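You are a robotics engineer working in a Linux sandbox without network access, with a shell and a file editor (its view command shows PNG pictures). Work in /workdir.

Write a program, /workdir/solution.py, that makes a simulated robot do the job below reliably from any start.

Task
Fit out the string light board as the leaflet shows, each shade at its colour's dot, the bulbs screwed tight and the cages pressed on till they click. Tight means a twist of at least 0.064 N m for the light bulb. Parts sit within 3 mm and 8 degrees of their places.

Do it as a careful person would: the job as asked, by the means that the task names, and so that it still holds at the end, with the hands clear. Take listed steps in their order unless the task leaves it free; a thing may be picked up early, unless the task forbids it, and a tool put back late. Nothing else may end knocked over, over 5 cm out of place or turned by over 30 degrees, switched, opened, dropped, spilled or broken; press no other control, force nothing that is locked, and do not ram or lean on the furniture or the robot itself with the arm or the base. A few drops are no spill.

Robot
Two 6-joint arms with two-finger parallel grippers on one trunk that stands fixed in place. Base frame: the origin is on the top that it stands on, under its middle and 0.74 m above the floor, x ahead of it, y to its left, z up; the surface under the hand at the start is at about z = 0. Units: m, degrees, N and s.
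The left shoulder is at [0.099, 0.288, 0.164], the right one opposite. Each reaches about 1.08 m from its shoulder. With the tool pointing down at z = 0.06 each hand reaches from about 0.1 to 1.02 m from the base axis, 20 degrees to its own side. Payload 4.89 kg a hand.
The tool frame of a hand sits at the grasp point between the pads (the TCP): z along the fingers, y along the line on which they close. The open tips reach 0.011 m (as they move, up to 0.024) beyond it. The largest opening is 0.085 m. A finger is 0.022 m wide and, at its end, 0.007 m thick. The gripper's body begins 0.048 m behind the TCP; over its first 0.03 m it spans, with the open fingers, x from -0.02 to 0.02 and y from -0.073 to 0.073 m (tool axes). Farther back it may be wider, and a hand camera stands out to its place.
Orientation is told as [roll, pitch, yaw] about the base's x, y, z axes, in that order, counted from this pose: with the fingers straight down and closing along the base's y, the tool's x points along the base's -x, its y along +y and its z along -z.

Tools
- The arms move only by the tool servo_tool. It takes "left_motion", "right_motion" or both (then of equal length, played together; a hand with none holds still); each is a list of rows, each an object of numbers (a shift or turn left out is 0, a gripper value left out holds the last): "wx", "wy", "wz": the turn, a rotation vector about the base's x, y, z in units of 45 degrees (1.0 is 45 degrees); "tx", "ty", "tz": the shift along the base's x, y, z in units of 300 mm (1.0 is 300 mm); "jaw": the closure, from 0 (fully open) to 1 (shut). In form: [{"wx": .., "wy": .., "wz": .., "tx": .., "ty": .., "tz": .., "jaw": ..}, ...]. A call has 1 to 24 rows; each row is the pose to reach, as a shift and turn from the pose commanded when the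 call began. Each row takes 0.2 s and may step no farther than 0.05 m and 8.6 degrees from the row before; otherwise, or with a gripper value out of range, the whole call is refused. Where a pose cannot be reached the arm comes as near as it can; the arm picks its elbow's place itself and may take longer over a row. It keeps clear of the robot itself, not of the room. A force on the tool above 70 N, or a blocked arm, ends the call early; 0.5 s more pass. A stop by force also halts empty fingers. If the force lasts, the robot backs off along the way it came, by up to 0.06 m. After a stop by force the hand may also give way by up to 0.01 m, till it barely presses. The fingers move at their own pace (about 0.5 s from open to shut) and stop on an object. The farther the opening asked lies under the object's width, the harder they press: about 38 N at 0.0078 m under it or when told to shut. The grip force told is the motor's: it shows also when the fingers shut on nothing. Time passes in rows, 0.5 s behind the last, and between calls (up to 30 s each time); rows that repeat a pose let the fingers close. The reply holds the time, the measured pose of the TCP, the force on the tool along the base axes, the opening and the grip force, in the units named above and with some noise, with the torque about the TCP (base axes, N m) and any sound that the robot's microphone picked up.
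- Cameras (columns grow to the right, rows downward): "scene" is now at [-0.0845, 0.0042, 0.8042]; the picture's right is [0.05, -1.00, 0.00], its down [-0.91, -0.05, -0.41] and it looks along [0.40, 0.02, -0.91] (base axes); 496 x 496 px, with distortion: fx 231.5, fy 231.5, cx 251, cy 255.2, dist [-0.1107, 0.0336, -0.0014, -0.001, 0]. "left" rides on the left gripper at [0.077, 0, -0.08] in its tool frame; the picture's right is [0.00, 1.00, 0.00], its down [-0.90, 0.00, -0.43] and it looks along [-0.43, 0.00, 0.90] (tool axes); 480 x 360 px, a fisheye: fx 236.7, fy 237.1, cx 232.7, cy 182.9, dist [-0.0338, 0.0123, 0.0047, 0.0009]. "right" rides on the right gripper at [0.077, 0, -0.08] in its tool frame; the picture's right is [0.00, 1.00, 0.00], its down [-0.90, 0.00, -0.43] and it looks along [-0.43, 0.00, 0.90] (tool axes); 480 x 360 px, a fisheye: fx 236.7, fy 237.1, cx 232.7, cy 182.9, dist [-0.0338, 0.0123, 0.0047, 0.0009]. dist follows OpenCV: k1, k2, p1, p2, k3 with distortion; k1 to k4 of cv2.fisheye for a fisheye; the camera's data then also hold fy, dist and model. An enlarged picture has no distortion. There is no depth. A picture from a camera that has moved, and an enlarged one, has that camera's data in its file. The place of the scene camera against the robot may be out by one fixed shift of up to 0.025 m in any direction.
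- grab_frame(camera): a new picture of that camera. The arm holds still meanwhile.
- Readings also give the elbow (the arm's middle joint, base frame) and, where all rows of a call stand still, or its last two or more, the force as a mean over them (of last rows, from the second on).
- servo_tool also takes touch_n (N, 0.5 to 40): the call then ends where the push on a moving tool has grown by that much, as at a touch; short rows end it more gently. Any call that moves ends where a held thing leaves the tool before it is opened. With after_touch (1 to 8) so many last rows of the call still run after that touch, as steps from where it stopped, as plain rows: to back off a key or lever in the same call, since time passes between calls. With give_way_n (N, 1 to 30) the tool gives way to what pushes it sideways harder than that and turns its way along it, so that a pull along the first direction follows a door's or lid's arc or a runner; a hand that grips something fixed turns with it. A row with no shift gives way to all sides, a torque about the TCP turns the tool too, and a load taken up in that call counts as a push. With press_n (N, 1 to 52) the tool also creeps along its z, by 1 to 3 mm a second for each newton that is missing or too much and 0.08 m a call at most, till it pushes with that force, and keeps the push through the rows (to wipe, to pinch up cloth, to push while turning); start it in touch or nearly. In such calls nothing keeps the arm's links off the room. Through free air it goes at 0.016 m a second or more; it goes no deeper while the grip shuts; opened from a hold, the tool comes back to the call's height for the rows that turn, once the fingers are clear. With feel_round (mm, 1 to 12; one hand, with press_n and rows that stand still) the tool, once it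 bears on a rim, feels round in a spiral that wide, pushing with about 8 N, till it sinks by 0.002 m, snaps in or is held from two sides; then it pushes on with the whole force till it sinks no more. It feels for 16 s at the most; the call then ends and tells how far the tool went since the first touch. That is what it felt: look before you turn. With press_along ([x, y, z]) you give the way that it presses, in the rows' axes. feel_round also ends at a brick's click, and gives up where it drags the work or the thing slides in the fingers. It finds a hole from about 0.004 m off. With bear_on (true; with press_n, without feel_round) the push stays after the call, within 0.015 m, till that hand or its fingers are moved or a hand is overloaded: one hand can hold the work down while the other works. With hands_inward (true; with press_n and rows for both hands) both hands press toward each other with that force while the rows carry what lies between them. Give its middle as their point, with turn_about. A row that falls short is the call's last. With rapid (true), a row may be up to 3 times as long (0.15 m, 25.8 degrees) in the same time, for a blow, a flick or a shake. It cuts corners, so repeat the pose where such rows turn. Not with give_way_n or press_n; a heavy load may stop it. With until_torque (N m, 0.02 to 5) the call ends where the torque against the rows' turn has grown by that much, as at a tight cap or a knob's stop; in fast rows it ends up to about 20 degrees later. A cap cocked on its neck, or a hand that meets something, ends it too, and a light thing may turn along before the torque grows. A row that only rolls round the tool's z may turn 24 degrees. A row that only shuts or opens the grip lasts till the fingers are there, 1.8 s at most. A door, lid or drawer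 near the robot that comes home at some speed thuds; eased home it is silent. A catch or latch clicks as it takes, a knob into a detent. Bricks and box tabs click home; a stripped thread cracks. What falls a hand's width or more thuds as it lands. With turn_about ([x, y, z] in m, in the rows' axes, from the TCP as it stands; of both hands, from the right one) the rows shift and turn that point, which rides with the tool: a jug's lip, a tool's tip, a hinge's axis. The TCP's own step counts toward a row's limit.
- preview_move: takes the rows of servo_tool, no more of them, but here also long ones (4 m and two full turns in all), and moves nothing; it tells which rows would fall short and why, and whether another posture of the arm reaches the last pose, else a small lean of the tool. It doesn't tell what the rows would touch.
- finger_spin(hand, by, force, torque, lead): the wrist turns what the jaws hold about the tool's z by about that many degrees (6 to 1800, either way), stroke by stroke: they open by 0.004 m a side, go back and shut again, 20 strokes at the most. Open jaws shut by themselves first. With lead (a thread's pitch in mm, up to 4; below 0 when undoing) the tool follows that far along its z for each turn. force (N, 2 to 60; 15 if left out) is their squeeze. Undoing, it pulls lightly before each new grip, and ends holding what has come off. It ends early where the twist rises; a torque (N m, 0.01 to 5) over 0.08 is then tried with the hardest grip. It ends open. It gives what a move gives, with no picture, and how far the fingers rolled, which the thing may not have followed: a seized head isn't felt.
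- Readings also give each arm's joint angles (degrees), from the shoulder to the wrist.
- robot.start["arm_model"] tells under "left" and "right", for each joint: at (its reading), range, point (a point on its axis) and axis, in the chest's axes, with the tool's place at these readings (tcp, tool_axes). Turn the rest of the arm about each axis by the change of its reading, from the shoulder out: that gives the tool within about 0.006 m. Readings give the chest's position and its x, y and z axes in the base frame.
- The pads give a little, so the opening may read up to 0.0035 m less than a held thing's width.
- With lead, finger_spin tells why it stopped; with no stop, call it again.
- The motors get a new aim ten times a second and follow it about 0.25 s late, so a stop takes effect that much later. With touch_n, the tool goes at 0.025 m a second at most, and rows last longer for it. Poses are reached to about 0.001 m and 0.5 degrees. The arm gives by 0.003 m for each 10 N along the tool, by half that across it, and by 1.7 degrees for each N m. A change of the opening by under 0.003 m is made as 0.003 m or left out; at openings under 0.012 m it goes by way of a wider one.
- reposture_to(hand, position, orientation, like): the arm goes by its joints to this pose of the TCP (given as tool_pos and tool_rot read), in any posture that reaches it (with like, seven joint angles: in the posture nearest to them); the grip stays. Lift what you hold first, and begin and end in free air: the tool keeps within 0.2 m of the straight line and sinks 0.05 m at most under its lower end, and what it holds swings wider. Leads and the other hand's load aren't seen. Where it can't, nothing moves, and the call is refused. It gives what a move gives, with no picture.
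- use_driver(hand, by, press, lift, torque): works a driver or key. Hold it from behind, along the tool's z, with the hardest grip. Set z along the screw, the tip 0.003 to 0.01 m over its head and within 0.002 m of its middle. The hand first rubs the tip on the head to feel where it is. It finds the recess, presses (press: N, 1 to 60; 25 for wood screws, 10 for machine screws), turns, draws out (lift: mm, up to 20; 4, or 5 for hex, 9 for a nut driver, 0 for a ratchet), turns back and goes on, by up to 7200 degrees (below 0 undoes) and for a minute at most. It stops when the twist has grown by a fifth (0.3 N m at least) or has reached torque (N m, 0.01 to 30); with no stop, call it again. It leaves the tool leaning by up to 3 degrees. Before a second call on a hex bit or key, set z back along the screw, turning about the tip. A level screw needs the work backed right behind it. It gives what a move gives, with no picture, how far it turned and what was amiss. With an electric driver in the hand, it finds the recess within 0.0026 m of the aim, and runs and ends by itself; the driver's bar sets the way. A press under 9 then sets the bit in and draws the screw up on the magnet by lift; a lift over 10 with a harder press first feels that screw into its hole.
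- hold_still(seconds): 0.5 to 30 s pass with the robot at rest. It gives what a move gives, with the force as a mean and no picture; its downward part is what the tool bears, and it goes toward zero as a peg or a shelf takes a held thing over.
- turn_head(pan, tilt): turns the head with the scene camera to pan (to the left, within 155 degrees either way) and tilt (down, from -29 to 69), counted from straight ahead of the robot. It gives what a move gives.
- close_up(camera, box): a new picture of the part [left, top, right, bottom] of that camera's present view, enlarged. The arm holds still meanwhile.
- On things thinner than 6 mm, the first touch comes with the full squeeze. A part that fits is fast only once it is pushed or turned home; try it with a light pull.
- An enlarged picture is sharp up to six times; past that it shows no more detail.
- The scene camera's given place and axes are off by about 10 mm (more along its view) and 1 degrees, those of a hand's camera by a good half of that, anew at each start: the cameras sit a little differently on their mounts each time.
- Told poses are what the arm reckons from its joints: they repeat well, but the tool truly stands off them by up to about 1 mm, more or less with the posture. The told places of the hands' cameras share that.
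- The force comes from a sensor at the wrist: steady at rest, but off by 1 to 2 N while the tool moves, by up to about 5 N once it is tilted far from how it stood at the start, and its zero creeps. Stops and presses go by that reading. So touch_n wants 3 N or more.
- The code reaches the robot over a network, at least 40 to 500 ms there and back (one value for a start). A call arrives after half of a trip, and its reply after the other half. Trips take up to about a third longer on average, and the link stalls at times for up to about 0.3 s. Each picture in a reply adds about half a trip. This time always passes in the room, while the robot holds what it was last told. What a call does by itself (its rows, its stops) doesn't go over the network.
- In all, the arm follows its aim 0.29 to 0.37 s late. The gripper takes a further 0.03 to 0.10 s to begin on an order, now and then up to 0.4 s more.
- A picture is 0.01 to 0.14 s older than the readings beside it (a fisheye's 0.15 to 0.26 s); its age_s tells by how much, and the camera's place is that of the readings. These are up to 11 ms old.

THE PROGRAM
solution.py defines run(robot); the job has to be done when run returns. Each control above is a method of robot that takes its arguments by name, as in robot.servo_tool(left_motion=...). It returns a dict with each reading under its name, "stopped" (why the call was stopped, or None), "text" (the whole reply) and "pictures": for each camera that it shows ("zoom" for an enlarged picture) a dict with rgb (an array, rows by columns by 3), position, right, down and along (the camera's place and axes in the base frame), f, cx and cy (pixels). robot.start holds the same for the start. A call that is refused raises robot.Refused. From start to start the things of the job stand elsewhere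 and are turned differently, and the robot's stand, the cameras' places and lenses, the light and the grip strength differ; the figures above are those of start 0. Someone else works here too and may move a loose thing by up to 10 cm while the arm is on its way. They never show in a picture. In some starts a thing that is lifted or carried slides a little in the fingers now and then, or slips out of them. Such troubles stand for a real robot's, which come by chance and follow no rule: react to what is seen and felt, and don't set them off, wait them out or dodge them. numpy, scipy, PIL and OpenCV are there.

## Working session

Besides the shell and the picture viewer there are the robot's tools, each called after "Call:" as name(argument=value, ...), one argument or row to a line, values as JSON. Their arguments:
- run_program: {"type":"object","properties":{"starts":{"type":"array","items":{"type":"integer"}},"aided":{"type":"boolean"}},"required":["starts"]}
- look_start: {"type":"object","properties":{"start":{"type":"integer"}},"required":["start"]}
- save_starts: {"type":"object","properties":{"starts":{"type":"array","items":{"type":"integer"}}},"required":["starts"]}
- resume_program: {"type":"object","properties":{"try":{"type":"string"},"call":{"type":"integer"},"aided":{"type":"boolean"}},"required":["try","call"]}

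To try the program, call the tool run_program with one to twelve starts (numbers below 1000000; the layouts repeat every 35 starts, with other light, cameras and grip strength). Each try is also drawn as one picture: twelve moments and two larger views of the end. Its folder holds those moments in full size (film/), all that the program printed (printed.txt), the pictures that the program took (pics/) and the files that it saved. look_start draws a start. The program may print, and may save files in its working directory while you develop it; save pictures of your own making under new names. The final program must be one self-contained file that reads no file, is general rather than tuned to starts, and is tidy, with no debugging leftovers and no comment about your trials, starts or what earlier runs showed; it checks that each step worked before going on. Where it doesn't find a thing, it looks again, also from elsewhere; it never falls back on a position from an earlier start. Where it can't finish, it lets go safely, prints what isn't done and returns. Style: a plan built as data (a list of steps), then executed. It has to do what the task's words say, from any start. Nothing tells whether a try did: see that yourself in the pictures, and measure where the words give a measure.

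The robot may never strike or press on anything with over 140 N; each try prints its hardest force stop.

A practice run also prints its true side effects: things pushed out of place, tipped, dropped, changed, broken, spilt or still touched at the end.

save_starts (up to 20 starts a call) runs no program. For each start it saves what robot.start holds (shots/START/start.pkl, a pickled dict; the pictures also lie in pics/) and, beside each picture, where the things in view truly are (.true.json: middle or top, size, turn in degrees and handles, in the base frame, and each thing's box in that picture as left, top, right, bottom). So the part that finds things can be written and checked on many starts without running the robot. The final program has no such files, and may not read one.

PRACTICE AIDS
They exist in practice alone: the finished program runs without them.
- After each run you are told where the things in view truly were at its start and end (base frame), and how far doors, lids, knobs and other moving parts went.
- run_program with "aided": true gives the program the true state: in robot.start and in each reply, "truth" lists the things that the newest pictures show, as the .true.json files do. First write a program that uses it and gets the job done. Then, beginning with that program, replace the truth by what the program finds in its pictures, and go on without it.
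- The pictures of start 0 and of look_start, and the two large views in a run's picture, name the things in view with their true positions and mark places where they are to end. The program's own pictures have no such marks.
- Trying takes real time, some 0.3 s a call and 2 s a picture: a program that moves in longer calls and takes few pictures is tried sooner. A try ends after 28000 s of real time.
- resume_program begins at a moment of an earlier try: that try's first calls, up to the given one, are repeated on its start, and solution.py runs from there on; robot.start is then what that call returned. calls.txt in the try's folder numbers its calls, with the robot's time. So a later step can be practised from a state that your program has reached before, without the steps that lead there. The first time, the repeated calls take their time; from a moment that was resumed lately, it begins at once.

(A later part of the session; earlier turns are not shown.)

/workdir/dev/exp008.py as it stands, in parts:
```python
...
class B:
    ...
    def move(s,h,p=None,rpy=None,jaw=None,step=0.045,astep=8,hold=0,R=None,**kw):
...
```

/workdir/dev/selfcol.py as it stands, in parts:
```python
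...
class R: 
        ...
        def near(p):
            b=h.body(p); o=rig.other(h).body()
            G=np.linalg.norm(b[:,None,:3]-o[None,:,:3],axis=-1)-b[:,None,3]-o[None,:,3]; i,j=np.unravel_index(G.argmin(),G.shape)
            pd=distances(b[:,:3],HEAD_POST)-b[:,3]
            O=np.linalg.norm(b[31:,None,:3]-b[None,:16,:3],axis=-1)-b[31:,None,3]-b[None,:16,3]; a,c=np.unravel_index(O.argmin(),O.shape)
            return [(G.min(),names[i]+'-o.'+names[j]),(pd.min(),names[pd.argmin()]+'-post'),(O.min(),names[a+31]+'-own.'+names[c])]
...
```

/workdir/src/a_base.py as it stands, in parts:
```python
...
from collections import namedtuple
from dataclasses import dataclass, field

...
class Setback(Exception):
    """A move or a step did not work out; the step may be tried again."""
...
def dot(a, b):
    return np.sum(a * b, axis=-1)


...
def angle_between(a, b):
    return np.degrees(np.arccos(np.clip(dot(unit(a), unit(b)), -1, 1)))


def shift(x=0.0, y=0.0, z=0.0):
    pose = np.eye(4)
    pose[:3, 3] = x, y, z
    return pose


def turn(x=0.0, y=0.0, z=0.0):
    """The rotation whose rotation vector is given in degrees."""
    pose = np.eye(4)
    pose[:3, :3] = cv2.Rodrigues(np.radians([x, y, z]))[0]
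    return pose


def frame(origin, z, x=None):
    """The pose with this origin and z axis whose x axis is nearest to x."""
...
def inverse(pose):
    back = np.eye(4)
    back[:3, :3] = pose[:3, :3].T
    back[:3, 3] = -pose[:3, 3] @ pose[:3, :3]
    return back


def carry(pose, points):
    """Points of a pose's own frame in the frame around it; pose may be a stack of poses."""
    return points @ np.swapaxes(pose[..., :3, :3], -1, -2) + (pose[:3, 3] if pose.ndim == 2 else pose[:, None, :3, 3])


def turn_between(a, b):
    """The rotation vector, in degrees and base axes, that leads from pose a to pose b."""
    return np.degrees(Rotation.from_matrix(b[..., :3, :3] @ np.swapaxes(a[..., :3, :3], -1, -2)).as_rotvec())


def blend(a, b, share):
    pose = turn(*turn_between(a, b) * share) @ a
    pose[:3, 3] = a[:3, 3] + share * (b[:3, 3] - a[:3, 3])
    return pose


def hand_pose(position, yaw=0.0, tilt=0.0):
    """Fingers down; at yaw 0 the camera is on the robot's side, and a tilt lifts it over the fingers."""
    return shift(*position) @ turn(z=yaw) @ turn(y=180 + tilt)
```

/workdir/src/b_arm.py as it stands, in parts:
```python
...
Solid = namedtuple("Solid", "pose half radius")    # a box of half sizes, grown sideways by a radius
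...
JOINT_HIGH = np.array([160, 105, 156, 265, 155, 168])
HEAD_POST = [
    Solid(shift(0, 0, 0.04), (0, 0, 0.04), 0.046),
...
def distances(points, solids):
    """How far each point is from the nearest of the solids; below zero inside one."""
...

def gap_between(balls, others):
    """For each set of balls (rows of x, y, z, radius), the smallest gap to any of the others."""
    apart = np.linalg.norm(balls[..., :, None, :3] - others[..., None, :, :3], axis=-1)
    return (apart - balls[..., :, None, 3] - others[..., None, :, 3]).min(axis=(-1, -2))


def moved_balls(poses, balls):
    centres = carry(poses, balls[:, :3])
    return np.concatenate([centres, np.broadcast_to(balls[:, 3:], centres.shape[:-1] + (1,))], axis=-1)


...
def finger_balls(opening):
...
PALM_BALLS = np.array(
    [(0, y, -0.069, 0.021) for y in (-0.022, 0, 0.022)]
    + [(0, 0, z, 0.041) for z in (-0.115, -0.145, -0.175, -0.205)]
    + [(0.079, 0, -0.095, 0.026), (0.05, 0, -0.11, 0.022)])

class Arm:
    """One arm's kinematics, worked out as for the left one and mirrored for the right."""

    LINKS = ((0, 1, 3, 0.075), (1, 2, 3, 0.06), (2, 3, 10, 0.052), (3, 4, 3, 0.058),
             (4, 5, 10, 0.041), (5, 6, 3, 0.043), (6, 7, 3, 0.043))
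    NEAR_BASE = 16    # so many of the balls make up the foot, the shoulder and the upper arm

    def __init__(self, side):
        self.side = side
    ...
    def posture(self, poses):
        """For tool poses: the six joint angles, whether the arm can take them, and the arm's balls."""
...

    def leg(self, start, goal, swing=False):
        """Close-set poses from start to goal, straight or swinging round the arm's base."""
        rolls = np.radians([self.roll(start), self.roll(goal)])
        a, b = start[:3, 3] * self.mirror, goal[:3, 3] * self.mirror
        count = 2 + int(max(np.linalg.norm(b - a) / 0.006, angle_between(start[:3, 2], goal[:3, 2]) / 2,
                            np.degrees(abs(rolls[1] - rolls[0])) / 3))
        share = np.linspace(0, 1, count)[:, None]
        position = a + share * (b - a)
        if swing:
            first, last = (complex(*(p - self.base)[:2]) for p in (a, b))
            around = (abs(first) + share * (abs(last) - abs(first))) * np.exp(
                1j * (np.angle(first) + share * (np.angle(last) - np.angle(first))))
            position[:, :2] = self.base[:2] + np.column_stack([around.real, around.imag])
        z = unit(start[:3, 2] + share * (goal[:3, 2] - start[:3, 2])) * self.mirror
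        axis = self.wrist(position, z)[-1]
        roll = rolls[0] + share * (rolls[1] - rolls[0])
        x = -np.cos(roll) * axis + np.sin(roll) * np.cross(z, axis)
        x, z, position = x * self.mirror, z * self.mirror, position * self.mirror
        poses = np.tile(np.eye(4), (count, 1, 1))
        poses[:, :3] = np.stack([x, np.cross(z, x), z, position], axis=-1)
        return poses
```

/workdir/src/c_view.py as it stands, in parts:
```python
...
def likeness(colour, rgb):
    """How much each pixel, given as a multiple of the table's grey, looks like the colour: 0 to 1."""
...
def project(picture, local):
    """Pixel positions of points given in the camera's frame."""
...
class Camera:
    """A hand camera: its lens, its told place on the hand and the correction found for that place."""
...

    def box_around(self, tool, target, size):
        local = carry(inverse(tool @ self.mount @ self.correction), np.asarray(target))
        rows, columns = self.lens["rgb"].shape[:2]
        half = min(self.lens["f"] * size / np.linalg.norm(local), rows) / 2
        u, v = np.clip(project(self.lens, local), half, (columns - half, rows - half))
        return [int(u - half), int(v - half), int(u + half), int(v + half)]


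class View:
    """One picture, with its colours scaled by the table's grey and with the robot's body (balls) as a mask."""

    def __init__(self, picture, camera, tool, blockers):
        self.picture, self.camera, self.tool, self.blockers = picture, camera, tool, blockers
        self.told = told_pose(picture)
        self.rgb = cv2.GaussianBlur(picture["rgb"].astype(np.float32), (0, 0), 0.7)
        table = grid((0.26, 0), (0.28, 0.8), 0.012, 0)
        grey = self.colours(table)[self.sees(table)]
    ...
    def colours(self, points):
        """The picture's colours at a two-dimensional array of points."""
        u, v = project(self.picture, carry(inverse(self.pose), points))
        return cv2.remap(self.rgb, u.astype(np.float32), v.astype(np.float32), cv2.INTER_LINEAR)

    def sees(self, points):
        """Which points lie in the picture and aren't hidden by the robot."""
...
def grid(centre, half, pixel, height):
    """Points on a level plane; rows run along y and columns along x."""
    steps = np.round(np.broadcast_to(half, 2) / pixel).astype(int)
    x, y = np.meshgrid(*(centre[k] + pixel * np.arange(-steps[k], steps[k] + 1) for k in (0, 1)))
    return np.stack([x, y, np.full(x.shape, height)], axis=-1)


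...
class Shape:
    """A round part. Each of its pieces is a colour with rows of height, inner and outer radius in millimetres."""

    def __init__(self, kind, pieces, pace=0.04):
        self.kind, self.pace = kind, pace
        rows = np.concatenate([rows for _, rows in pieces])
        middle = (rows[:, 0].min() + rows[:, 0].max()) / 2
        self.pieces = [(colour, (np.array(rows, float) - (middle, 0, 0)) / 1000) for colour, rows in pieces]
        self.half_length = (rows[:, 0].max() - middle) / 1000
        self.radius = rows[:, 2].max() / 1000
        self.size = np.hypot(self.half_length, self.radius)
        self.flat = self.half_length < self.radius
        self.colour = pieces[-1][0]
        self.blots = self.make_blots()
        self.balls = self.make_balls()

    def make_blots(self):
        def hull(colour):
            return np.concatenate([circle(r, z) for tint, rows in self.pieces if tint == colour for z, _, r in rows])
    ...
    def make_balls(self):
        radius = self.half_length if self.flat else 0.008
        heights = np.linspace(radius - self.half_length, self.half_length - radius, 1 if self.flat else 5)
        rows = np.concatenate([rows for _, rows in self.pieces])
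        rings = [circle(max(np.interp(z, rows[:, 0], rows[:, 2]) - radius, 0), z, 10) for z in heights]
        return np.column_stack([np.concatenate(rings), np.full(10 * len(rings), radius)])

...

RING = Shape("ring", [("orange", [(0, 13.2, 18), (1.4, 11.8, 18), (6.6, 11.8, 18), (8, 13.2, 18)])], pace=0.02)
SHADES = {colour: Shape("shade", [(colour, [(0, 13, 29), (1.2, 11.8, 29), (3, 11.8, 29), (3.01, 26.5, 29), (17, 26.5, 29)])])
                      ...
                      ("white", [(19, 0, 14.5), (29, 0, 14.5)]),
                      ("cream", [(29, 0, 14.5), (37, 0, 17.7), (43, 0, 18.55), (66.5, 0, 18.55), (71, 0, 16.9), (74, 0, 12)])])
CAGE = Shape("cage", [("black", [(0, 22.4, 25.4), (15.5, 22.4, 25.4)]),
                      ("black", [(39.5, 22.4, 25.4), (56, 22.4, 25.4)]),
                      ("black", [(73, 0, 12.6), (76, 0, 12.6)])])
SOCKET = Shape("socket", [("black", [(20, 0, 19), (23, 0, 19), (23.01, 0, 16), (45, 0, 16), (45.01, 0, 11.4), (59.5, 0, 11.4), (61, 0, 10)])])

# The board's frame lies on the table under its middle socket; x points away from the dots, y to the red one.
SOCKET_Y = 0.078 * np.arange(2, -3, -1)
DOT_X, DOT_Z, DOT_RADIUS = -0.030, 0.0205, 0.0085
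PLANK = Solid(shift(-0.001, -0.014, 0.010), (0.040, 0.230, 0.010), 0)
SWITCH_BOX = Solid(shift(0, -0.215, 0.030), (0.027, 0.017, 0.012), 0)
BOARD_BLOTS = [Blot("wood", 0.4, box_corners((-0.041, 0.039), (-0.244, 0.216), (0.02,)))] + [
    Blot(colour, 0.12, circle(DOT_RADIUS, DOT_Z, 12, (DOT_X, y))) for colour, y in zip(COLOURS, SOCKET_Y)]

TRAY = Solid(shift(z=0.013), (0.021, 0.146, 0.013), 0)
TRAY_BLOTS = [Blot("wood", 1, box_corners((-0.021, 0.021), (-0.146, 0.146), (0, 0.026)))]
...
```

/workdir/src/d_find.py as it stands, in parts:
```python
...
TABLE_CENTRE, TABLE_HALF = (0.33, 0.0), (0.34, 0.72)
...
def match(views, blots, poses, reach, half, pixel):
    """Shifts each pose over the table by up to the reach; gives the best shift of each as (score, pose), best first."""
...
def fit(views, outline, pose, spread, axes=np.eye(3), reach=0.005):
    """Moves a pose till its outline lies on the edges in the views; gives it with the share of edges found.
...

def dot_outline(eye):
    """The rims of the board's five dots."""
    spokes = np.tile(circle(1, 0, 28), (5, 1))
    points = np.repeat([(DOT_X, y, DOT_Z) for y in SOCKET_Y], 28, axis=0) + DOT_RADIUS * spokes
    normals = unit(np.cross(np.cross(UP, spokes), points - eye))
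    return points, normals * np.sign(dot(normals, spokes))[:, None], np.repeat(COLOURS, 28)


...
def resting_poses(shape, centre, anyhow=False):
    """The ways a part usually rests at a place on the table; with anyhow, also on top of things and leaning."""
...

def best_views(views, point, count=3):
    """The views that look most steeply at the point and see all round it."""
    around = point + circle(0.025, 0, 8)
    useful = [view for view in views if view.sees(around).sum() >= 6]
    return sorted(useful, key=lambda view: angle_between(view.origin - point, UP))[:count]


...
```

View /tmp/m.png

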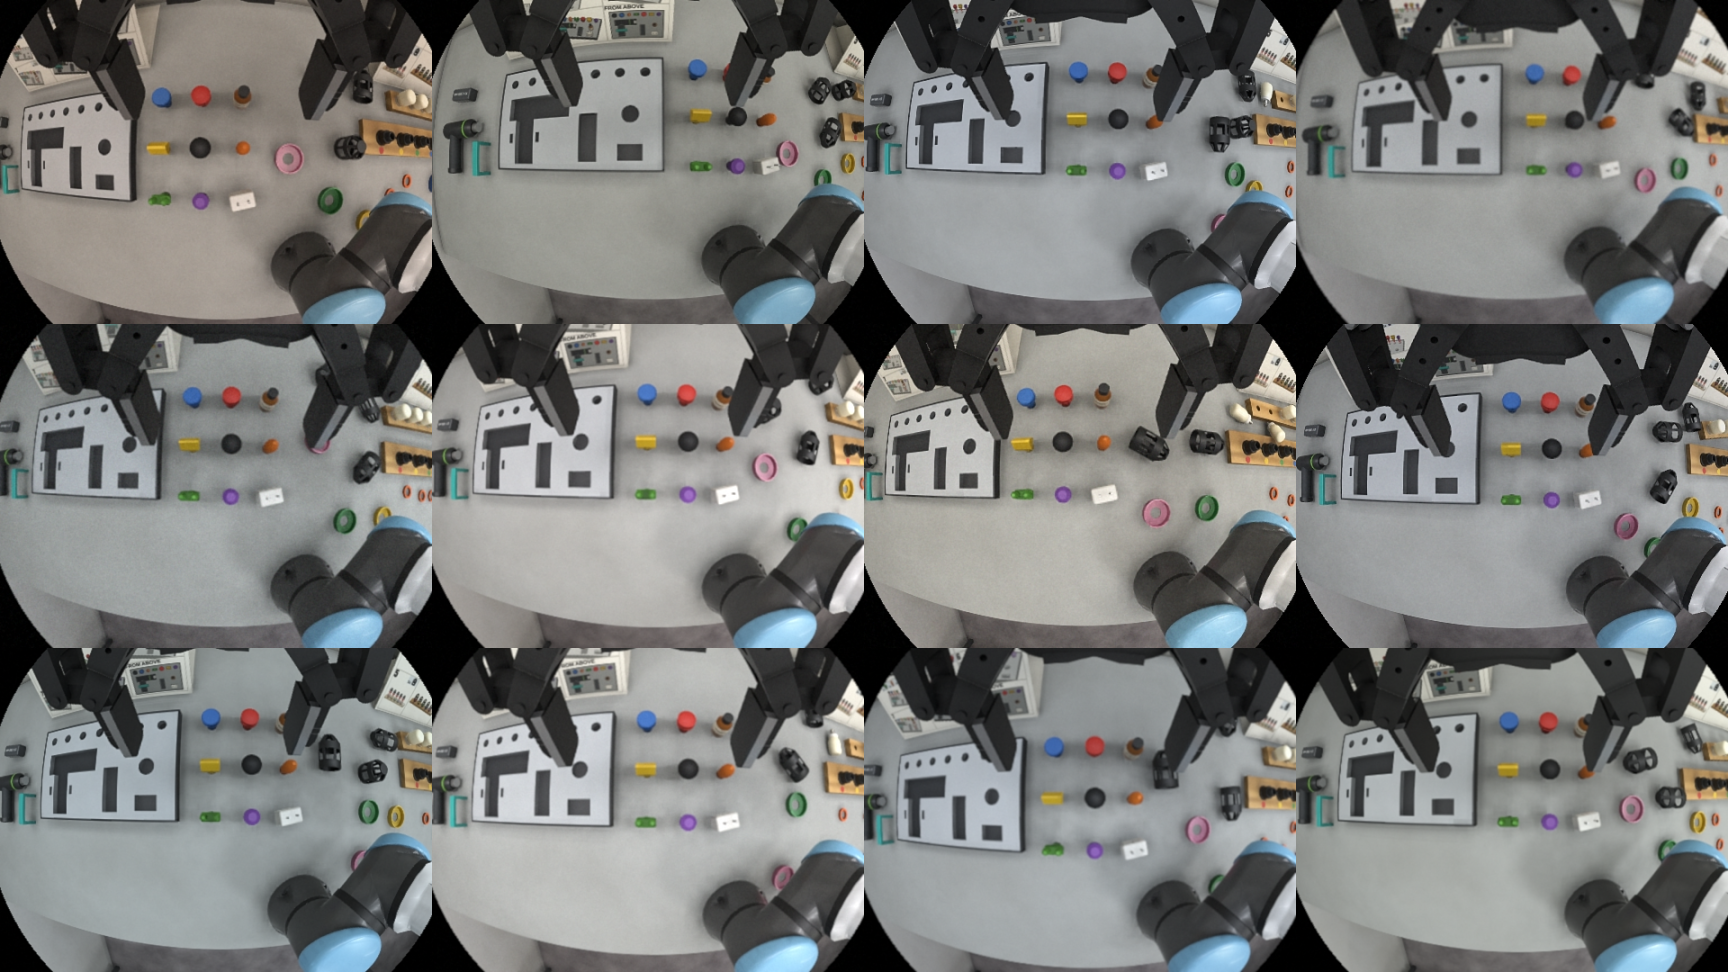

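```bash
cd /workdir && df -h . | tail -1; du -sh runs; ls runs/009_start0/pics | head -5; python3 - <<'E'
import pickle
seen=set(); keys=set()
for run in ('007_start0','008_start0','009_start0'):
    for t,r in pickle.load(open(f'/workdir/runs/{run}/log.pkl','rb')):
        for k in r:
            if k not in keys and not k.startswith(('left_','right_')) or ('mean' in k and k not in keys): keys.add(k); print(repr(k),str(r[k])[:150].replace('\n','|'))
        if r['stopped'] and r['stopped'][:30] not in seen: seen.add(r['stopped'][:30]); print('STOP',r['stopped'])
L=pickle.load(open(f'/workdir/runs/008_start0/log.pkl','rb'))
print([ (r['right_wrist_torque'][2],r['right_wrist_force'][2]) for t,r in L if t=='roll'])
print([ (i,r['right_grip_width'],r['right_gripper_force']) for i,(t,r) in enumerate(L[:45]) if t=='move'])
E
cat dev/selfcol.py | cut -c1-220
```

```text
/dev/vda        252G  1.9G   80G   3% /
415M	runs
138_zoom.json
138_zoom.png
142_zoom.json
142_zoom.png
147_zoom.json
'stopped' None
'text' t: 1.3|left_tool_pos: [0.5288, 0.4179, 0.3594]|left_tool_rot: [0.1, 0.0, -0.1]|left_wrist_force: [-0.1, -0.1, -0.3]|left_wrist_torque: [0.01, -0.02, 0
't' 1.3
"left joints allow a turn about the tool's z of" [150.0, -190.0]
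'chest position' [-0.0, -0.0002, 0.164]
'chest axes' [[1.0, 0.0, 0.0], [0.0, 1.0, 0.0], [0.0, 0.0, 1.0]]
'head pan, tilt' [3.2, 66.1]
'truth' [{'name': 'light board', 'centre': [0.338, 0.057, 0.031], 'size': [0.46, 0.08, 0.061], 'yaw': -91.0, 'tilt': 0, 'foot_top_z': [0.0, 0.061]}, {'name': 
'pictures' {}
"right joints allow a turn about the tool's z of" [140.0, -200.0]
'left_mean force' [0.33, -0.58, 0.13]
'right_mean force' [0.16, 0.21, 0.68]
'stopped in row 6 (right hand)' the force on the tool changed by as much as was asked; the commanded pose now lies on the row's line, as far along as the tool got
STOP stopped in row 6 (right hand): the force on the tool changed by as much as was asked; the commanded pose now lies on the row's line, as far along as the tool got
'stopped in row 5 (right hand)' the force on the tool changed by as much as was asked; the commanded pose now lies on the row's line, as far along as the tool got
STOP stopped in row 5 (right hand): the force on the tool changed by as much as was asked; the commanded pose now lies on the row's line, as far along as the tool got
'stopped in row 4 (right hand)' the force on the tool changed by as much as was asked; the commanded pose now lies on the row's line, as far along as the tool got
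STOP stopped in row 4 (right hand): the force on the tool changed by as much as was asked; the commanded pose now lies on the row's line, as far along as the tool got
'stopped in row 3 (right hand)' the force on the tool changed by as much as was asked; the commanded pose now lies on the row's line, as far along as the tool got
STOP stopped in row 3 (right hand): the force on the tool changed by as much as was asked; the commanded pose now lies on the row's line, as far along as the tool got
'stops so far' 1, the hardest at 70 N
'2.77 times; it has an f, cx and cy of its own' 
'tool' (array([0.2331, 0.1014, 0.0245]), array([[-0.99999848,  0.00174533,  0.        ],|       [ 0.00174533,  0.99999848,  0.        ],|       [ 0.        ,
'2.78 times; it has an f, cx and cy of its own' 
'2.89 times; it has an f, cx and cy of its own' 
'stopped in row 9 (right hand)' the force on the tool changed by as much as was asked; the commanded pose now lies on the row's line, as far along as the tool got
STOP stopped in row 9 (right hand): the force on the tool changed by as much as was asked; the commanded pose now lies on the row's line, as far along as the tool got
'2.35 times; it has an f, cx and cy of its own' 
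'3.38 times; it has an f, cx and cy of its own' 
'2.25 times; it has an f, cx and cy of its own' 
'2.07 times; it has an f, cx and cy of its own' 
'stopped in row 8 (right hand)' the force on the tool changed by as much as was asked; the commanded pose now lies on the row's line, as far along as the tool got
STOP stopped in row 8 (right hand): the force on the tool changed by as much as was asked; the commanded pose now lies on the row's line, as far along as the tool got
'2.10 times; it has an f, cx and cy of its own' 
'3.62 times; it has an f, cx and cy of its own' 
'2.98 times; it has an f, cx and cy of its own' 
'1.97 times; it has an f, cx and cy of its own' 
'taken' 
'stopped in row 7 (right hand)' the force on the tool changed by as much as was asked; the commanded pose now lies on the row's line, as far along as the tool got
STOP stopped in row 7 (right hand): the force on the tool changed by as much as was asked; the commanded pose now lies on the row's line, as far along as the tool got
'2.05 times; it has an f, cx and cy of its own' 
'fingers rolled' 720.0
'strokes' 6
'1.93 times; it has an f, cx and cy of its own' 
STOP the twist at the wrist rose to the torque asked for
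'1.87 times; it has an f, cx and cy of its own' 
'2.63 times; it has an f, cx and cy of its own' 
'2.14 times; it has an f, cx and cy of its own' 
'3.37 times; it has an f, cx and cy of its own' 
'2.64 times; it has an f, cx and cy of its own' 
'2.65 times; it has an f, cx and cy of its own' 
'3.61 times; it has an f, cx and cy of its own' 
'2.04 times; it has an f, cx and cy of its own' 
'right hand out of reach, approached as far as the arm can' row 13 (row 13: joint 6 at its end (1 is at the shoulder); short by 0.001 m and 15.0 degrees)
'1.99 times; it has an f, cx and cy of its own' 
'1.95 times; it has an f, cx and cy of its own' 
'1.89 times; it has an f, cx and cy of its own' 
'1.83 times; it has an f, cx and cy of its own' 
'3.73 times; it has an f, cx and cy of its own' 
'3.70 times; it has an f, cx and cy of its own' 
'3.41 times; it has an f, cx and cy of its own' 
'3.35 times; it has an f, cx and cy of its own' 
'2.99 times; it has an f, cx and cy of its own' 
'4.25 times; it has an f, cx and cy of its own' 
'1.53 times; it has an f, cx and cy of its own' 
'stopped in row 8 (left hand)' the force on the tool changed by as much as was asked; the commanded pose now lies on the row's line, as far along as the tool got
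STOP stopped in row 8 (left hand): the force on the tool changed by as much as was asked; the commanded pose now lies on the row's line, as far along as the tool got
'heard' snap
[(-0.01, 0.0), (-0.01, 1.2), (0.03, 0.7), (0.02, 1.0), (0.06, 0.7), (-0.01, 0.8), (0.0, 1.4), (0.02, 0.8), (0.03, 0.6), (0.01, 1.1), (0.02, 1.0), (0.02, 0.6), (0.0, 0.6), (0.02, 0.6), (0.03, 1.5), (0.0, 0.4), (0.02, 0.4), (0.01, 0.8), (0.01, 0.6), (0.05, 1.2), (0.06, 0.5), (0.08, 0.9), (0.08, 0.9), (0.12, 0.4), (0.1, 0.2), (0.37, 1.3)]
[(0, 0.0851, 0.2), (1, 0.0851, 0.1), (2, 0.0851, 0.0), (3, 0.0511, 0.0), (4, 0.0511, 0.2), (5, 0.0343, 0.7), (6, 0.0343, 0.9), (7, 0.0343, 0.8), (10, 0.0339, 0.1), (13, 0.0473, 0.1), (14, 0.0473, 0.0), (17, 0.0511, 0.0), (18, 0.0511, 0.1), (19, 0.0311, 1.4), (20, 0.0308, 0.0), (21, 0.0308, 0.0), (24, 0.0308, 0.3), (27, 0.0469, 0.1), (28, 0.0469, 0.1), (31, 0.0508, 0.0), (32, 0.0508, 0.1), (33, 0.0262, 2.0), (34, 0.0262, 1.9), (35, 0.0262, 1.4), (38, 0.0234, 1.7), (41, 0.0469, 0.1), (42, 0.0469, 0.0)]
exec(open('dev/lib.py').read())
import re,collections
class R: 
    start=pickle.load(open('shots/0/start.pkl','rb'))
rig=Rig(R)
names=['foot']*3+['sh']*3+['up']*10+['elb']*3+['fore']*10+['w1']*3+['w2']*3+['fing']*len(finger_balls(0))+['palm']*3+['w3']*(len(PALM_BALLS)-5)+['cam']*2
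F=collections.defaultdict(list); K=collections.defaultdict(list)
for s in range(12):
    D=pickle.load(open(f'runs/010_start{s}/data.pkl','rb'))
    for hn,P,oa,text in D['prev']:
        h=rig.hands[hn=='right']; rig.other(h).aim=oa
        m=re.search(r'row (\d+): ([^;]*); short by ([\d.]+)',text)
        k=int(m.group(1))-1 if m else len(P)
        def near(p):
            b=h.body(p); o=rig.other(h).body()
            G=np.linalg.norm(b[:,None,:3]-o[None,:,:3],axis=-1)-b[:,None,3]-o[None,:,3]; i,j=np.unravel_index(G.argmin(),G.shape)
            pd=distances(b[:,:3],HEAD_POST)-b[:,3]
            O=np.linalg.norm(b[31:,None,:3]-b[None,:16,:3],axis=-1)-b[31:,None,3]-b[None,:16,3]; a,c=np.unravel_index(O.argmin(),O.shape)
            return [(G.min(),names[i]+'-o.'+names[j]),(pd.min(),names[pd.argmin()]+'-post'),(O.min(),names[a+31]+'-own.'+names[c])]
        for p in P[8:k]:
            for g,n in near(p): K[n].append(g)
        if m and 'meet' in m.group(2) and k>=8:
            N=near(P[k]); g,n=N[0] if 'other' in m.group(2) else min(N,key=lambda a:a[0]+(0.025 if 'post' in a[1] else 0)); F[n].append(g)
for n in sorted(F): print(n,len(F[n]),'fail max',np.round(np.sort(F[n])[-3:]*1e3),'ok min',np.round(np.sort(K[n])[:3]*1e3))
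```

```bash
cd /workdir && python3 - <<'E'
exec(open('dev/lib.py').read())
for side in (1,-1):
    a=Arm(side); P=hand_pose((0.35,0.0,0.11))
    print(side,a.roll(P),a.roll(P@turn(z=10)))
E
python3 - <<'E'
p='/workdir/src/a_base.py'; s=open(p).read()
s=s.replace('''def hand_pose(position''','''def near(a, b, metres, degrees):
    return np.linalg.norm(a[:3, 3] - b[:3, 3]) < metres and np.linalg.norm(turn_between(a, b)) < degrees


def raised(pose, height):
    return shift(z=max(0.0, height - pose[2, 3])) @ pose


def hand_pose(position''')
s=s.replace("from dataclasses import dataclass, field","from dataclasses import dataclass")
open(p,'w').write(s)

p='/workdir/src/b_arm.py'; s=open(p).read()
s=s.replace('''    def leg(self''','''    def clockwise_room(self, pose):
        """How many degrees the wrist can still turn a screw in."""
        return JOINT_HIGH[5] - 4 - self.side * self.roll(pose)

    def sided(self, pose):
        """A pose given for the left hand, as it is for this one."""
        flip = np.diag([*self.mirror, 1])
        return flip @ pose @ flip

    def leg(self''')
s=s.replace('''HEAD_POST = [''','''ARM_FEET = [Solid(shift(0.06, y, 0.1), (0, 0, 0.1), 0.085) for y in (0.42, -0.42)]
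HEAD_POST = [''')
open(p,'w').write(s)

p='/workdir/src/c_view.py'; s=open(p).read()
old=s[s.index('    def box_around'):s.index('class View')]
s=s.replace(old,'''    def box_around(self, tool, points):
        """The square part of the picture that shows the points."""
        pixels = np.array(project(self.lens, carry(inverse(tool @ self.mount @ self.correction), points)))
        rows, columns = self.lens["rgb"].shape[:2]
        half = min(np.ptp(pixels, axis=1).max() + 16, rows) / 2
        u, v = np.clip((pixels.min(axis=1) + pixels.max(axis=1)) / 2, half, (columns - half, rows - half))
        return [int(u - half), int(v - half), int(u + half), int(v + half)]


''')
s=s.replace('''    """A round part. Each of its pieces is a colour with rows of height, inner and outer radius in millimetres."""

    def __init__(self, kind, pieces, pace=0.04):
        self.kind, self.pace = kind, pace
''','''    """A round part. Each of its pieces is a colour with rows of height, inner and outer radius in millimetres.

    plain: the share of its outline that must lie on edges of a close picture for it to count as seen.
    """

    def __init__(self, kind, pieces, plain=0.5):
        self.kind, self.plain = kind, plain
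''')
s=s.replace('''        self.balls = self.make_balls()
''','''        self.balls = self.make_balls()
        self.cover = np.array([(0, 0, k * max(self.half_length - 0.6 * self.radius, 0), 1.15 * self.radius)
                               for k in ((0,) if self.flat else (-1, 0, 1))])
''')
s=s.replace(", pace=0.02)",")")
s=s.replace('''(76, 0, 12.6)])])''','''(76, 0, 12.6)])], plain=0.3)''')
s=s.replace('''(74, 0, 12)])])''','''(74, 0, 12)])],
             plain=0.35)''')
old=s[s.index('SOCKET = Shape'):s.index('# The board\'s frame')]
s=s.replace(old,'\n')
s=s.replace("DOT_X, DOT_Z, DOT_RADIUS = -0.030,","DOT_X, DOT_Z, DOT_RADIUS = -0.0297,")
s=s.replace('''BOARD_BLOTS = [''','''SOCKETS = [Solid(shift(0, y, 0.02), (0, 0, height), radius)
           for y in SOCKET_Y for height, radius in ((0.025, 0.016), (0.041, 0.0114))]
SOCKET_COVER = np.array([(0, y, z, 0.02) for y in SOCKET_Y for z in (0.028, 0.048)])
BOARD_BLOTS = [''')
s=s.replace('''TRAY = Solid(''','''TABLE = Solid(shift(0.4, 0, -0.05), (0.6, 2, 0.05), 0)
TRAY = Solid(''')
open(p,'w').write(s)

p='/workdir/src/d_find.py'; s=open(p).read()
s=s.replace('''def dot_outline(eye):''','''def best_fit(views, shape, guesses, spread, axes=np.eye(3)):
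    """The fit of a part that finds the most edges, from the guesses tried in turn till one is beyond doubt."""
    best = guesses[0], 0.0
    for guess in guesses:
        best = max(best, fit(views, shape.outline, guess, spread, axes), key=lambda item: item[1])
        if best[1] > 1.7 * shape.plain:
            break
    return best


def dot_outline(eye):''')
s=s.replace('''def best_views(''','''def locate(view, shape, pose):
    """The exact pose of a part that is about at this pose, or None if the view doesn't show it there."""
    half = 1.6 * shape.size + 0.012
    for anyhow in (False, True):
        likely = match([view], shape.blots, resting_poses(shape, pose[:3, 3], anyhow), 0.02, half, 0.002)
        guesses = [pose] + [guess for _, guess in likely[:4 if anyhow else 2]]
        found, support = best_fit([view], shape, guesses, (0.008, 0.008, 0.004, 12, 12, 12))
        if support > shape.plain:
            return settled(view, shape, found)
    return None


def settled(view, shape, pose):
    """A pose that is nearly one of rest on the table is fitted again as just that."""
    if shape is RING and pose[2, 2] < 0:
        pose = pose @ turn(x=180)
    standing = resting_poses(shape, pose[:3, 3])[0]
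    for rest in (standing, frame((*pose[:2, 3], shape.radius), pose[:3, 2] * (1, 1, 0))):
        if abs(rest[2, 3] - pose[2, 3]) < 0.0035 and angle_between(rest[:3, 2], pose[:3, 2]) < 7:
            return fit([view], shape.outline, rest, (0.005, 0.005, 0.0001, 0.1, 0.1, 8), reach=0.003)[0]
    return pose


def best_views(''')
s+='''
def find_clutter(views, known):
    """Boxes round whatever else stands on the table."""
    pixel, height = 0.004, 0.07
    points = grid(TABLE_CENTRE, TABLE_HALF, pixel, 0.008)
    seen = np.array([view.sees(points) for view in views])
    something = np.array([likeness("anything", view.colours(points)) > 0.5 for view in views])
    taken = (something | ~seen).all(axis=0) & (seen.sum(axis=0) > 1) & (distances(points, known) > 0.018)
    taken = cv2.morphologyEx(taken.astype(np.uint8), cv2.MORPH_OPEN, np.ones((3, 3)))
    boxes = []
    for contour in cv2.findContours(taken, cv2.RETR_EXTERNAL, cv2.CHAIN_APPROX_SIMPLE)[0]:
        middle, size, yaw = cv2.minAreaRect(contour)
        pose = shift(*(points[0, 0, :2] + pixel * np.array(middle)), height / 2) @ turn(z=yaw)
        boxes.append(Solid(pose, (*(pixel * np.array(size) / 2), height / 2), pixel))
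    return boxes


'''
open(p,'w').write(s)
E
cat > src/e_rig.py <<'E'
# ---------------------------------------------------------------- moving the hands

ROOM_MARGIN = 0.014    # kept from things on the way
BODY_MARGIN = 0.012    # kept from the robot itself
FULL_OPENING = 0.085


class Hand:
    """A hand's readings, what it was last told, and what it holds."""

    def __init__(self, name, side, start):
        self.name, self.arm = name, Arm(side)
        self.read(start)
        self.aim = self.pose
        self.opening = min(self.width, FULL_OPENING)
        self.camera = Camera(start["pictures"][name], self.pose)
        self.load = None     # the shape of the part in the fingers
        self.grasp = None    # that part's pose in the tool frame

    def read(self, reply):
        self.pose = shift(*reply[self.name + "_tool_pos"])
        self.pose[:3, :3] = Rotation.from_euler("xyz", reply[self.name + "_tool_rot"], degrees=True).as_matrix()
        self.pose = self.pose @ turn(y=180)
        self.width = reply[self.name + "_grip_width"]
        self.squeeze = reply[self.name + "_gripper_force"]
        self.twist = reply[self.name + "_wrist_torque"][2]

    def balls(self):
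        """The gripper and its load as balls in the tool frame."""
        load = [] if self.load is None else [moved_balls(self.grasp, self.load.balls)]
        return np.concatenate([gripper_balls(self.opening)] + load)

    def body(self, pose=None):
        """The arm and the gripper as two sets of balls in the base frame."""
        pose = self.aim if pose is None else pose
        return self.arm.posture(pose[None])[2][0], moved_balls(pose, gripper_balls(self.opening))


def thin_out(poses, step, degrees=8.0):
    """As few of the poses as keep each row's shift and turn within the limits."""
    kept, last = [], poses[0]
    for before, pose in zip(poses, poses[1:]):
        if not near(last, pose, step, degrees):
            kept.append(before)
            last = before
    return kept + [poses[-1]]


class Rig:
    """The robot: plans clear ways for the hands and sends the rows."""

    def __init__(self, robot):
        self.robot = robot
        self.hands = (Hand("left", 1, robot.start), Hand("right", -1, robot.start))
        self.heard = ""

    def other(self, hand):
        return self.hands[hand is self.hands[0]]

    def call(self, tool, **arguments):
        try:
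            reply = getattr(self.robot, tool)(**arguments)
        except self.robot.Refused as refusal:
            raise Setback(f"{tool} was refused: {refusal}") from refusal
        if "left_tool_pos" in reply:
            for hand in self.hands:
                hand.read(reply)
        self.heard += " " + str(reply.get("heard") or "")
        return reply

    def clearance(self, hand, poses, solids, balls=None, other_pose=None):
        """For each pose the gaps to the solids and to the robot itself; the latter is -1 where it is out of reach.

        The robot shuns its own arms from some way off, and the gaps are lessened by that much.
        """
        _, able, arm = hand.arm.posture(poses)
        tool = moved_balls(poses, hand.balls() if balls is None else balls)
        moving = np.concatenate([arm[:, 6:], tool], axis=1)
        other_arm, other_tool = self.other(hand).body(other_pose)
        body = np.minimum.reduce([
            gap_to(moving, HEAD_POST),
            gap_between(np.concatenate([arm[:, 3:], tool], axis=1), other_arm) - 0.03,
            gap_between(arm[:, 3:], other_tool) - 0.03,
            gap_between(tool, other_tool) + 0.006,
            gap_between(np.concatenate([arm[:, -4:], tool], axis=1), arm[:, :Arm.NEAR_BASE]) - 0.022,
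            gap_between(moved_balls(poses, PALM_BALLS[-2:]), arm[:, Arm.NEAR_BASE:-6])])
        return gap_to(moving, solids), np.where(able, body, -1.0)

    def route(self, hand, goal, solids, start=None, balls=None, other_pose=None):
        """The legs of the lowest clear way from the hand's aim to the goal, or None."""
        start, leg = hand.aim if start is None else start, hand.arm.leg
        ends = np.array(self.clearance(hand, np.stack([start, goal]), solids, balls, other_pose)) - 0.001
        margins = np.array([[ROOM_MARGIN], [BODY_MARGIN]])
        if ends[1, 1] < -0.5:
            return None

        def clear(poses, ramp):
            away = [np.linalg.norm(poses[:, :3, 3] - end[:3, 3], axis=1) for end in (start, goal)]
            least = np.minimum(margins, np.minimum(ends[:, :1] + ramp * away[0], ends[:, 1:] + ramp * away[1]))
            return all((np.array(self.clearance(hand, poses[k::3], solids, balls, other_pose)) >= least[:, k::3]).all()
                       for k in range(min(3, len(poses))))

        direct = leg(start, goal)
        if clear(direct, 0.3):
            return [direct]
        for height in (0.10, 0.125, 0.15, 0.18, 0.22, 0.27, 0.33, 0.40):
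            a, b = raised(start, height), raised(goal, height)
            rise, sink = leg(start, a), leg(b, goal)
            if not (clear(rise, 0) and clear(sink, 0)):
                continue
            ways = [[leg(a, b)], [leg(a, b, swing=True)]]
            for x in (0.34, 0.24):
                via = hand_pose((x, (a[1, 3] + b[1, 3]) / 2, (a[2, 3] + b[2, 3]) / 2))
                ways.append([leg(a, via), leg(via, b)])
            for way in ways:
                if all(clear(poses, 0.3) for poses in way):
                    return [poses for poses in [rise] + way + [sink] if not np.allclose(poses[0], poses[-1], atol=1e-4)]
        return None

    def follow(self, hand, poses, opening=None, **options):
        """Takes the hand through the poses, one row each; tells whether a touch or a twist ended the move."""
        poses = list(poses)
        while poses:
            start, aim, rows = hand.aim, hand.aim, []
            while poses and len(rows) < 24 and near(start, aim, np.inf, 150):
                aim = poses.pop(0)
                values = np.r_[turn_between(start, aim) / 45, (aim[:3, 3] - start[:3, 3]) / 0.3]
                rows.append(dict(zip(("wx", "wy", "wz", "tx", "ty", "tz"), map(float, values))))
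                if opening is not None:
                    rows[-1]["jaw"] = float(np.clip(1 - opening / FULL_OPENING, 0, 1))
            stopped = self.call("servo_tool", **{hand.name + "_motion": rows}, **options)["stopped"]
            hand.opening = hand.opening if opening is None else opening
            if not stopped and near(hand.pose, aim, 0.012, 6):
                hand.aim = aim
                continue
            hand.aim = hand.pose
            if stopped and "asked" in stopped:
                return True
            raise Setback(stopped or f"the {hand.name} arm fell short")
        return False

    def slide(self, hand, goal, step=0.015, degrees=8, rest=0, **options):
        """A straight move, with so many rows of rest at its end."""
        count = int(max(np.linalg.norm(goal[:3, 3] - hand.aim[:3, 3]) / step,
                        np.linalg.norm(turn_between(hand.aim, goal)) / degrees)) + 1
        poses = [blend(hand.aim, goal, (k + 1) / count) for k in range(count)]
        touched = self.follow(hand, poses + [goal] * rest, **options)
        if rest:
            hand.aim = hand.pose
        return touched

    def travel(self, hand, goal, solids, opening=None):
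        """Brings the hand to the goal by a clear way and lets it come to rest."""
        if near(hand.aim, goal, 0.002, 1) and opening in (None, hand.opening):
            return
        balls = None if opening is None else gripper_balls(max(opening, hand.opening))
        legs = self.route(hand, goal, solids, balls=balls)
        if legs is None:
            raise Setback(f"no clear way for the {hand.name} hand")
        step = 0.048 if hand.load is None else 0.022 if hand.load is RING else 0.035
        self.follow(hand, [pose for leg in legs for pose in thin_out(leg, step) + [leg[-1]]] + [goal], opening)
        hand.aim = hand.pose

    def roll(self, hand, degrees, pace=23, lead=0.0, **options):
        """Turns the hand clockwise about its own axis, going ahead by the lead with each full turn."""
        angles = np.linspace(0, degrees, int(abs(degrees) / pace) + 2)[1:]
        return self.follow(hand, [hand.aim @ turn(z=a) @ shift(z=lead * a / 360) for a in angles], **options)

    def grip(self, hand, opening):
        self.follow(hand, [hand.aim] * 3, opening)

    def mean_twist(self, hand):
        """The torque about the upright at the wrist, as the mean of a few readings."""
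        readings = [hand.twist]
        for _ in range(3):
            self.call("hold_still", seconds=0.5)
            readings.append(hand.twist)
        return np.mean(readings)

    def blockers(self, hand):
        """The robot's own parts that may stand in the way of this hand's camera."""
        fingers = np.concatenate([finger_balls(hand.width), PALM_BALLS[:3]])
        return np.concatenate([hand.body(hand.pose)[0][:-6], moved_balls(hand.pose, fingers), *self.other(hand).body()])

    def picture(self, hand, points=None):
        """The hand camera's whole view, or a close-up of the part of it that shows the points."""
        if points is None:
            picture = self.call("grab_frame", camera=hand.name)["pictures"][hand.name]
        else:
            box = hand.camera.box_around(hand.pose, points)
            picture = self.call("close_up", camera=hand.name, box=box)["pictures"]["zoom"]
        return View(picture, hand.camera, hand.pose, self.blockers(hand))


E
python3 - <<'E'
p='/workdir/src/b_arm.py'; s=open(p).read()
s=s.replace('''def gap_between(balls, others):
    """For each set of balls (rows of x, y, z, radius), the smallest gap to any of the others."""
    apart = np.linalg.norm(balls[..., :, None, :3] - others[..., None, :, :3], axis=-1)
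''','''def gap_to(balls, solids):
    """For each set of balls (rows of x, y, z, radius), the smallest gap to any of the solids."""
    return (distances(balls[..., :3], solids) - balls[..., 3]).min(axis=-1)


def gap_between(balls, others):
    """For each set of balls, the smallest gap to any of the other balls."""
    a, b = balls[..., :3], others[..., :3]
    apart = np.sqrt(np.abs(dot(a, a)[..., :, None] + dot(b, b)[..., None, :] - 2 * a @ np.swapaxes(b, -1, -2)))
''')
s=s.replace('''class Arm:''','''def gripper_balls(opening):
    return np.concatenate([finger_balls(opening), PALM_BALLS])


class Arm:''')
open(p,'w').write(s)
E
```

```text
1 40.154818863563854 30.15481886356385
-1 40.154818863563854 50.154818863563854
```

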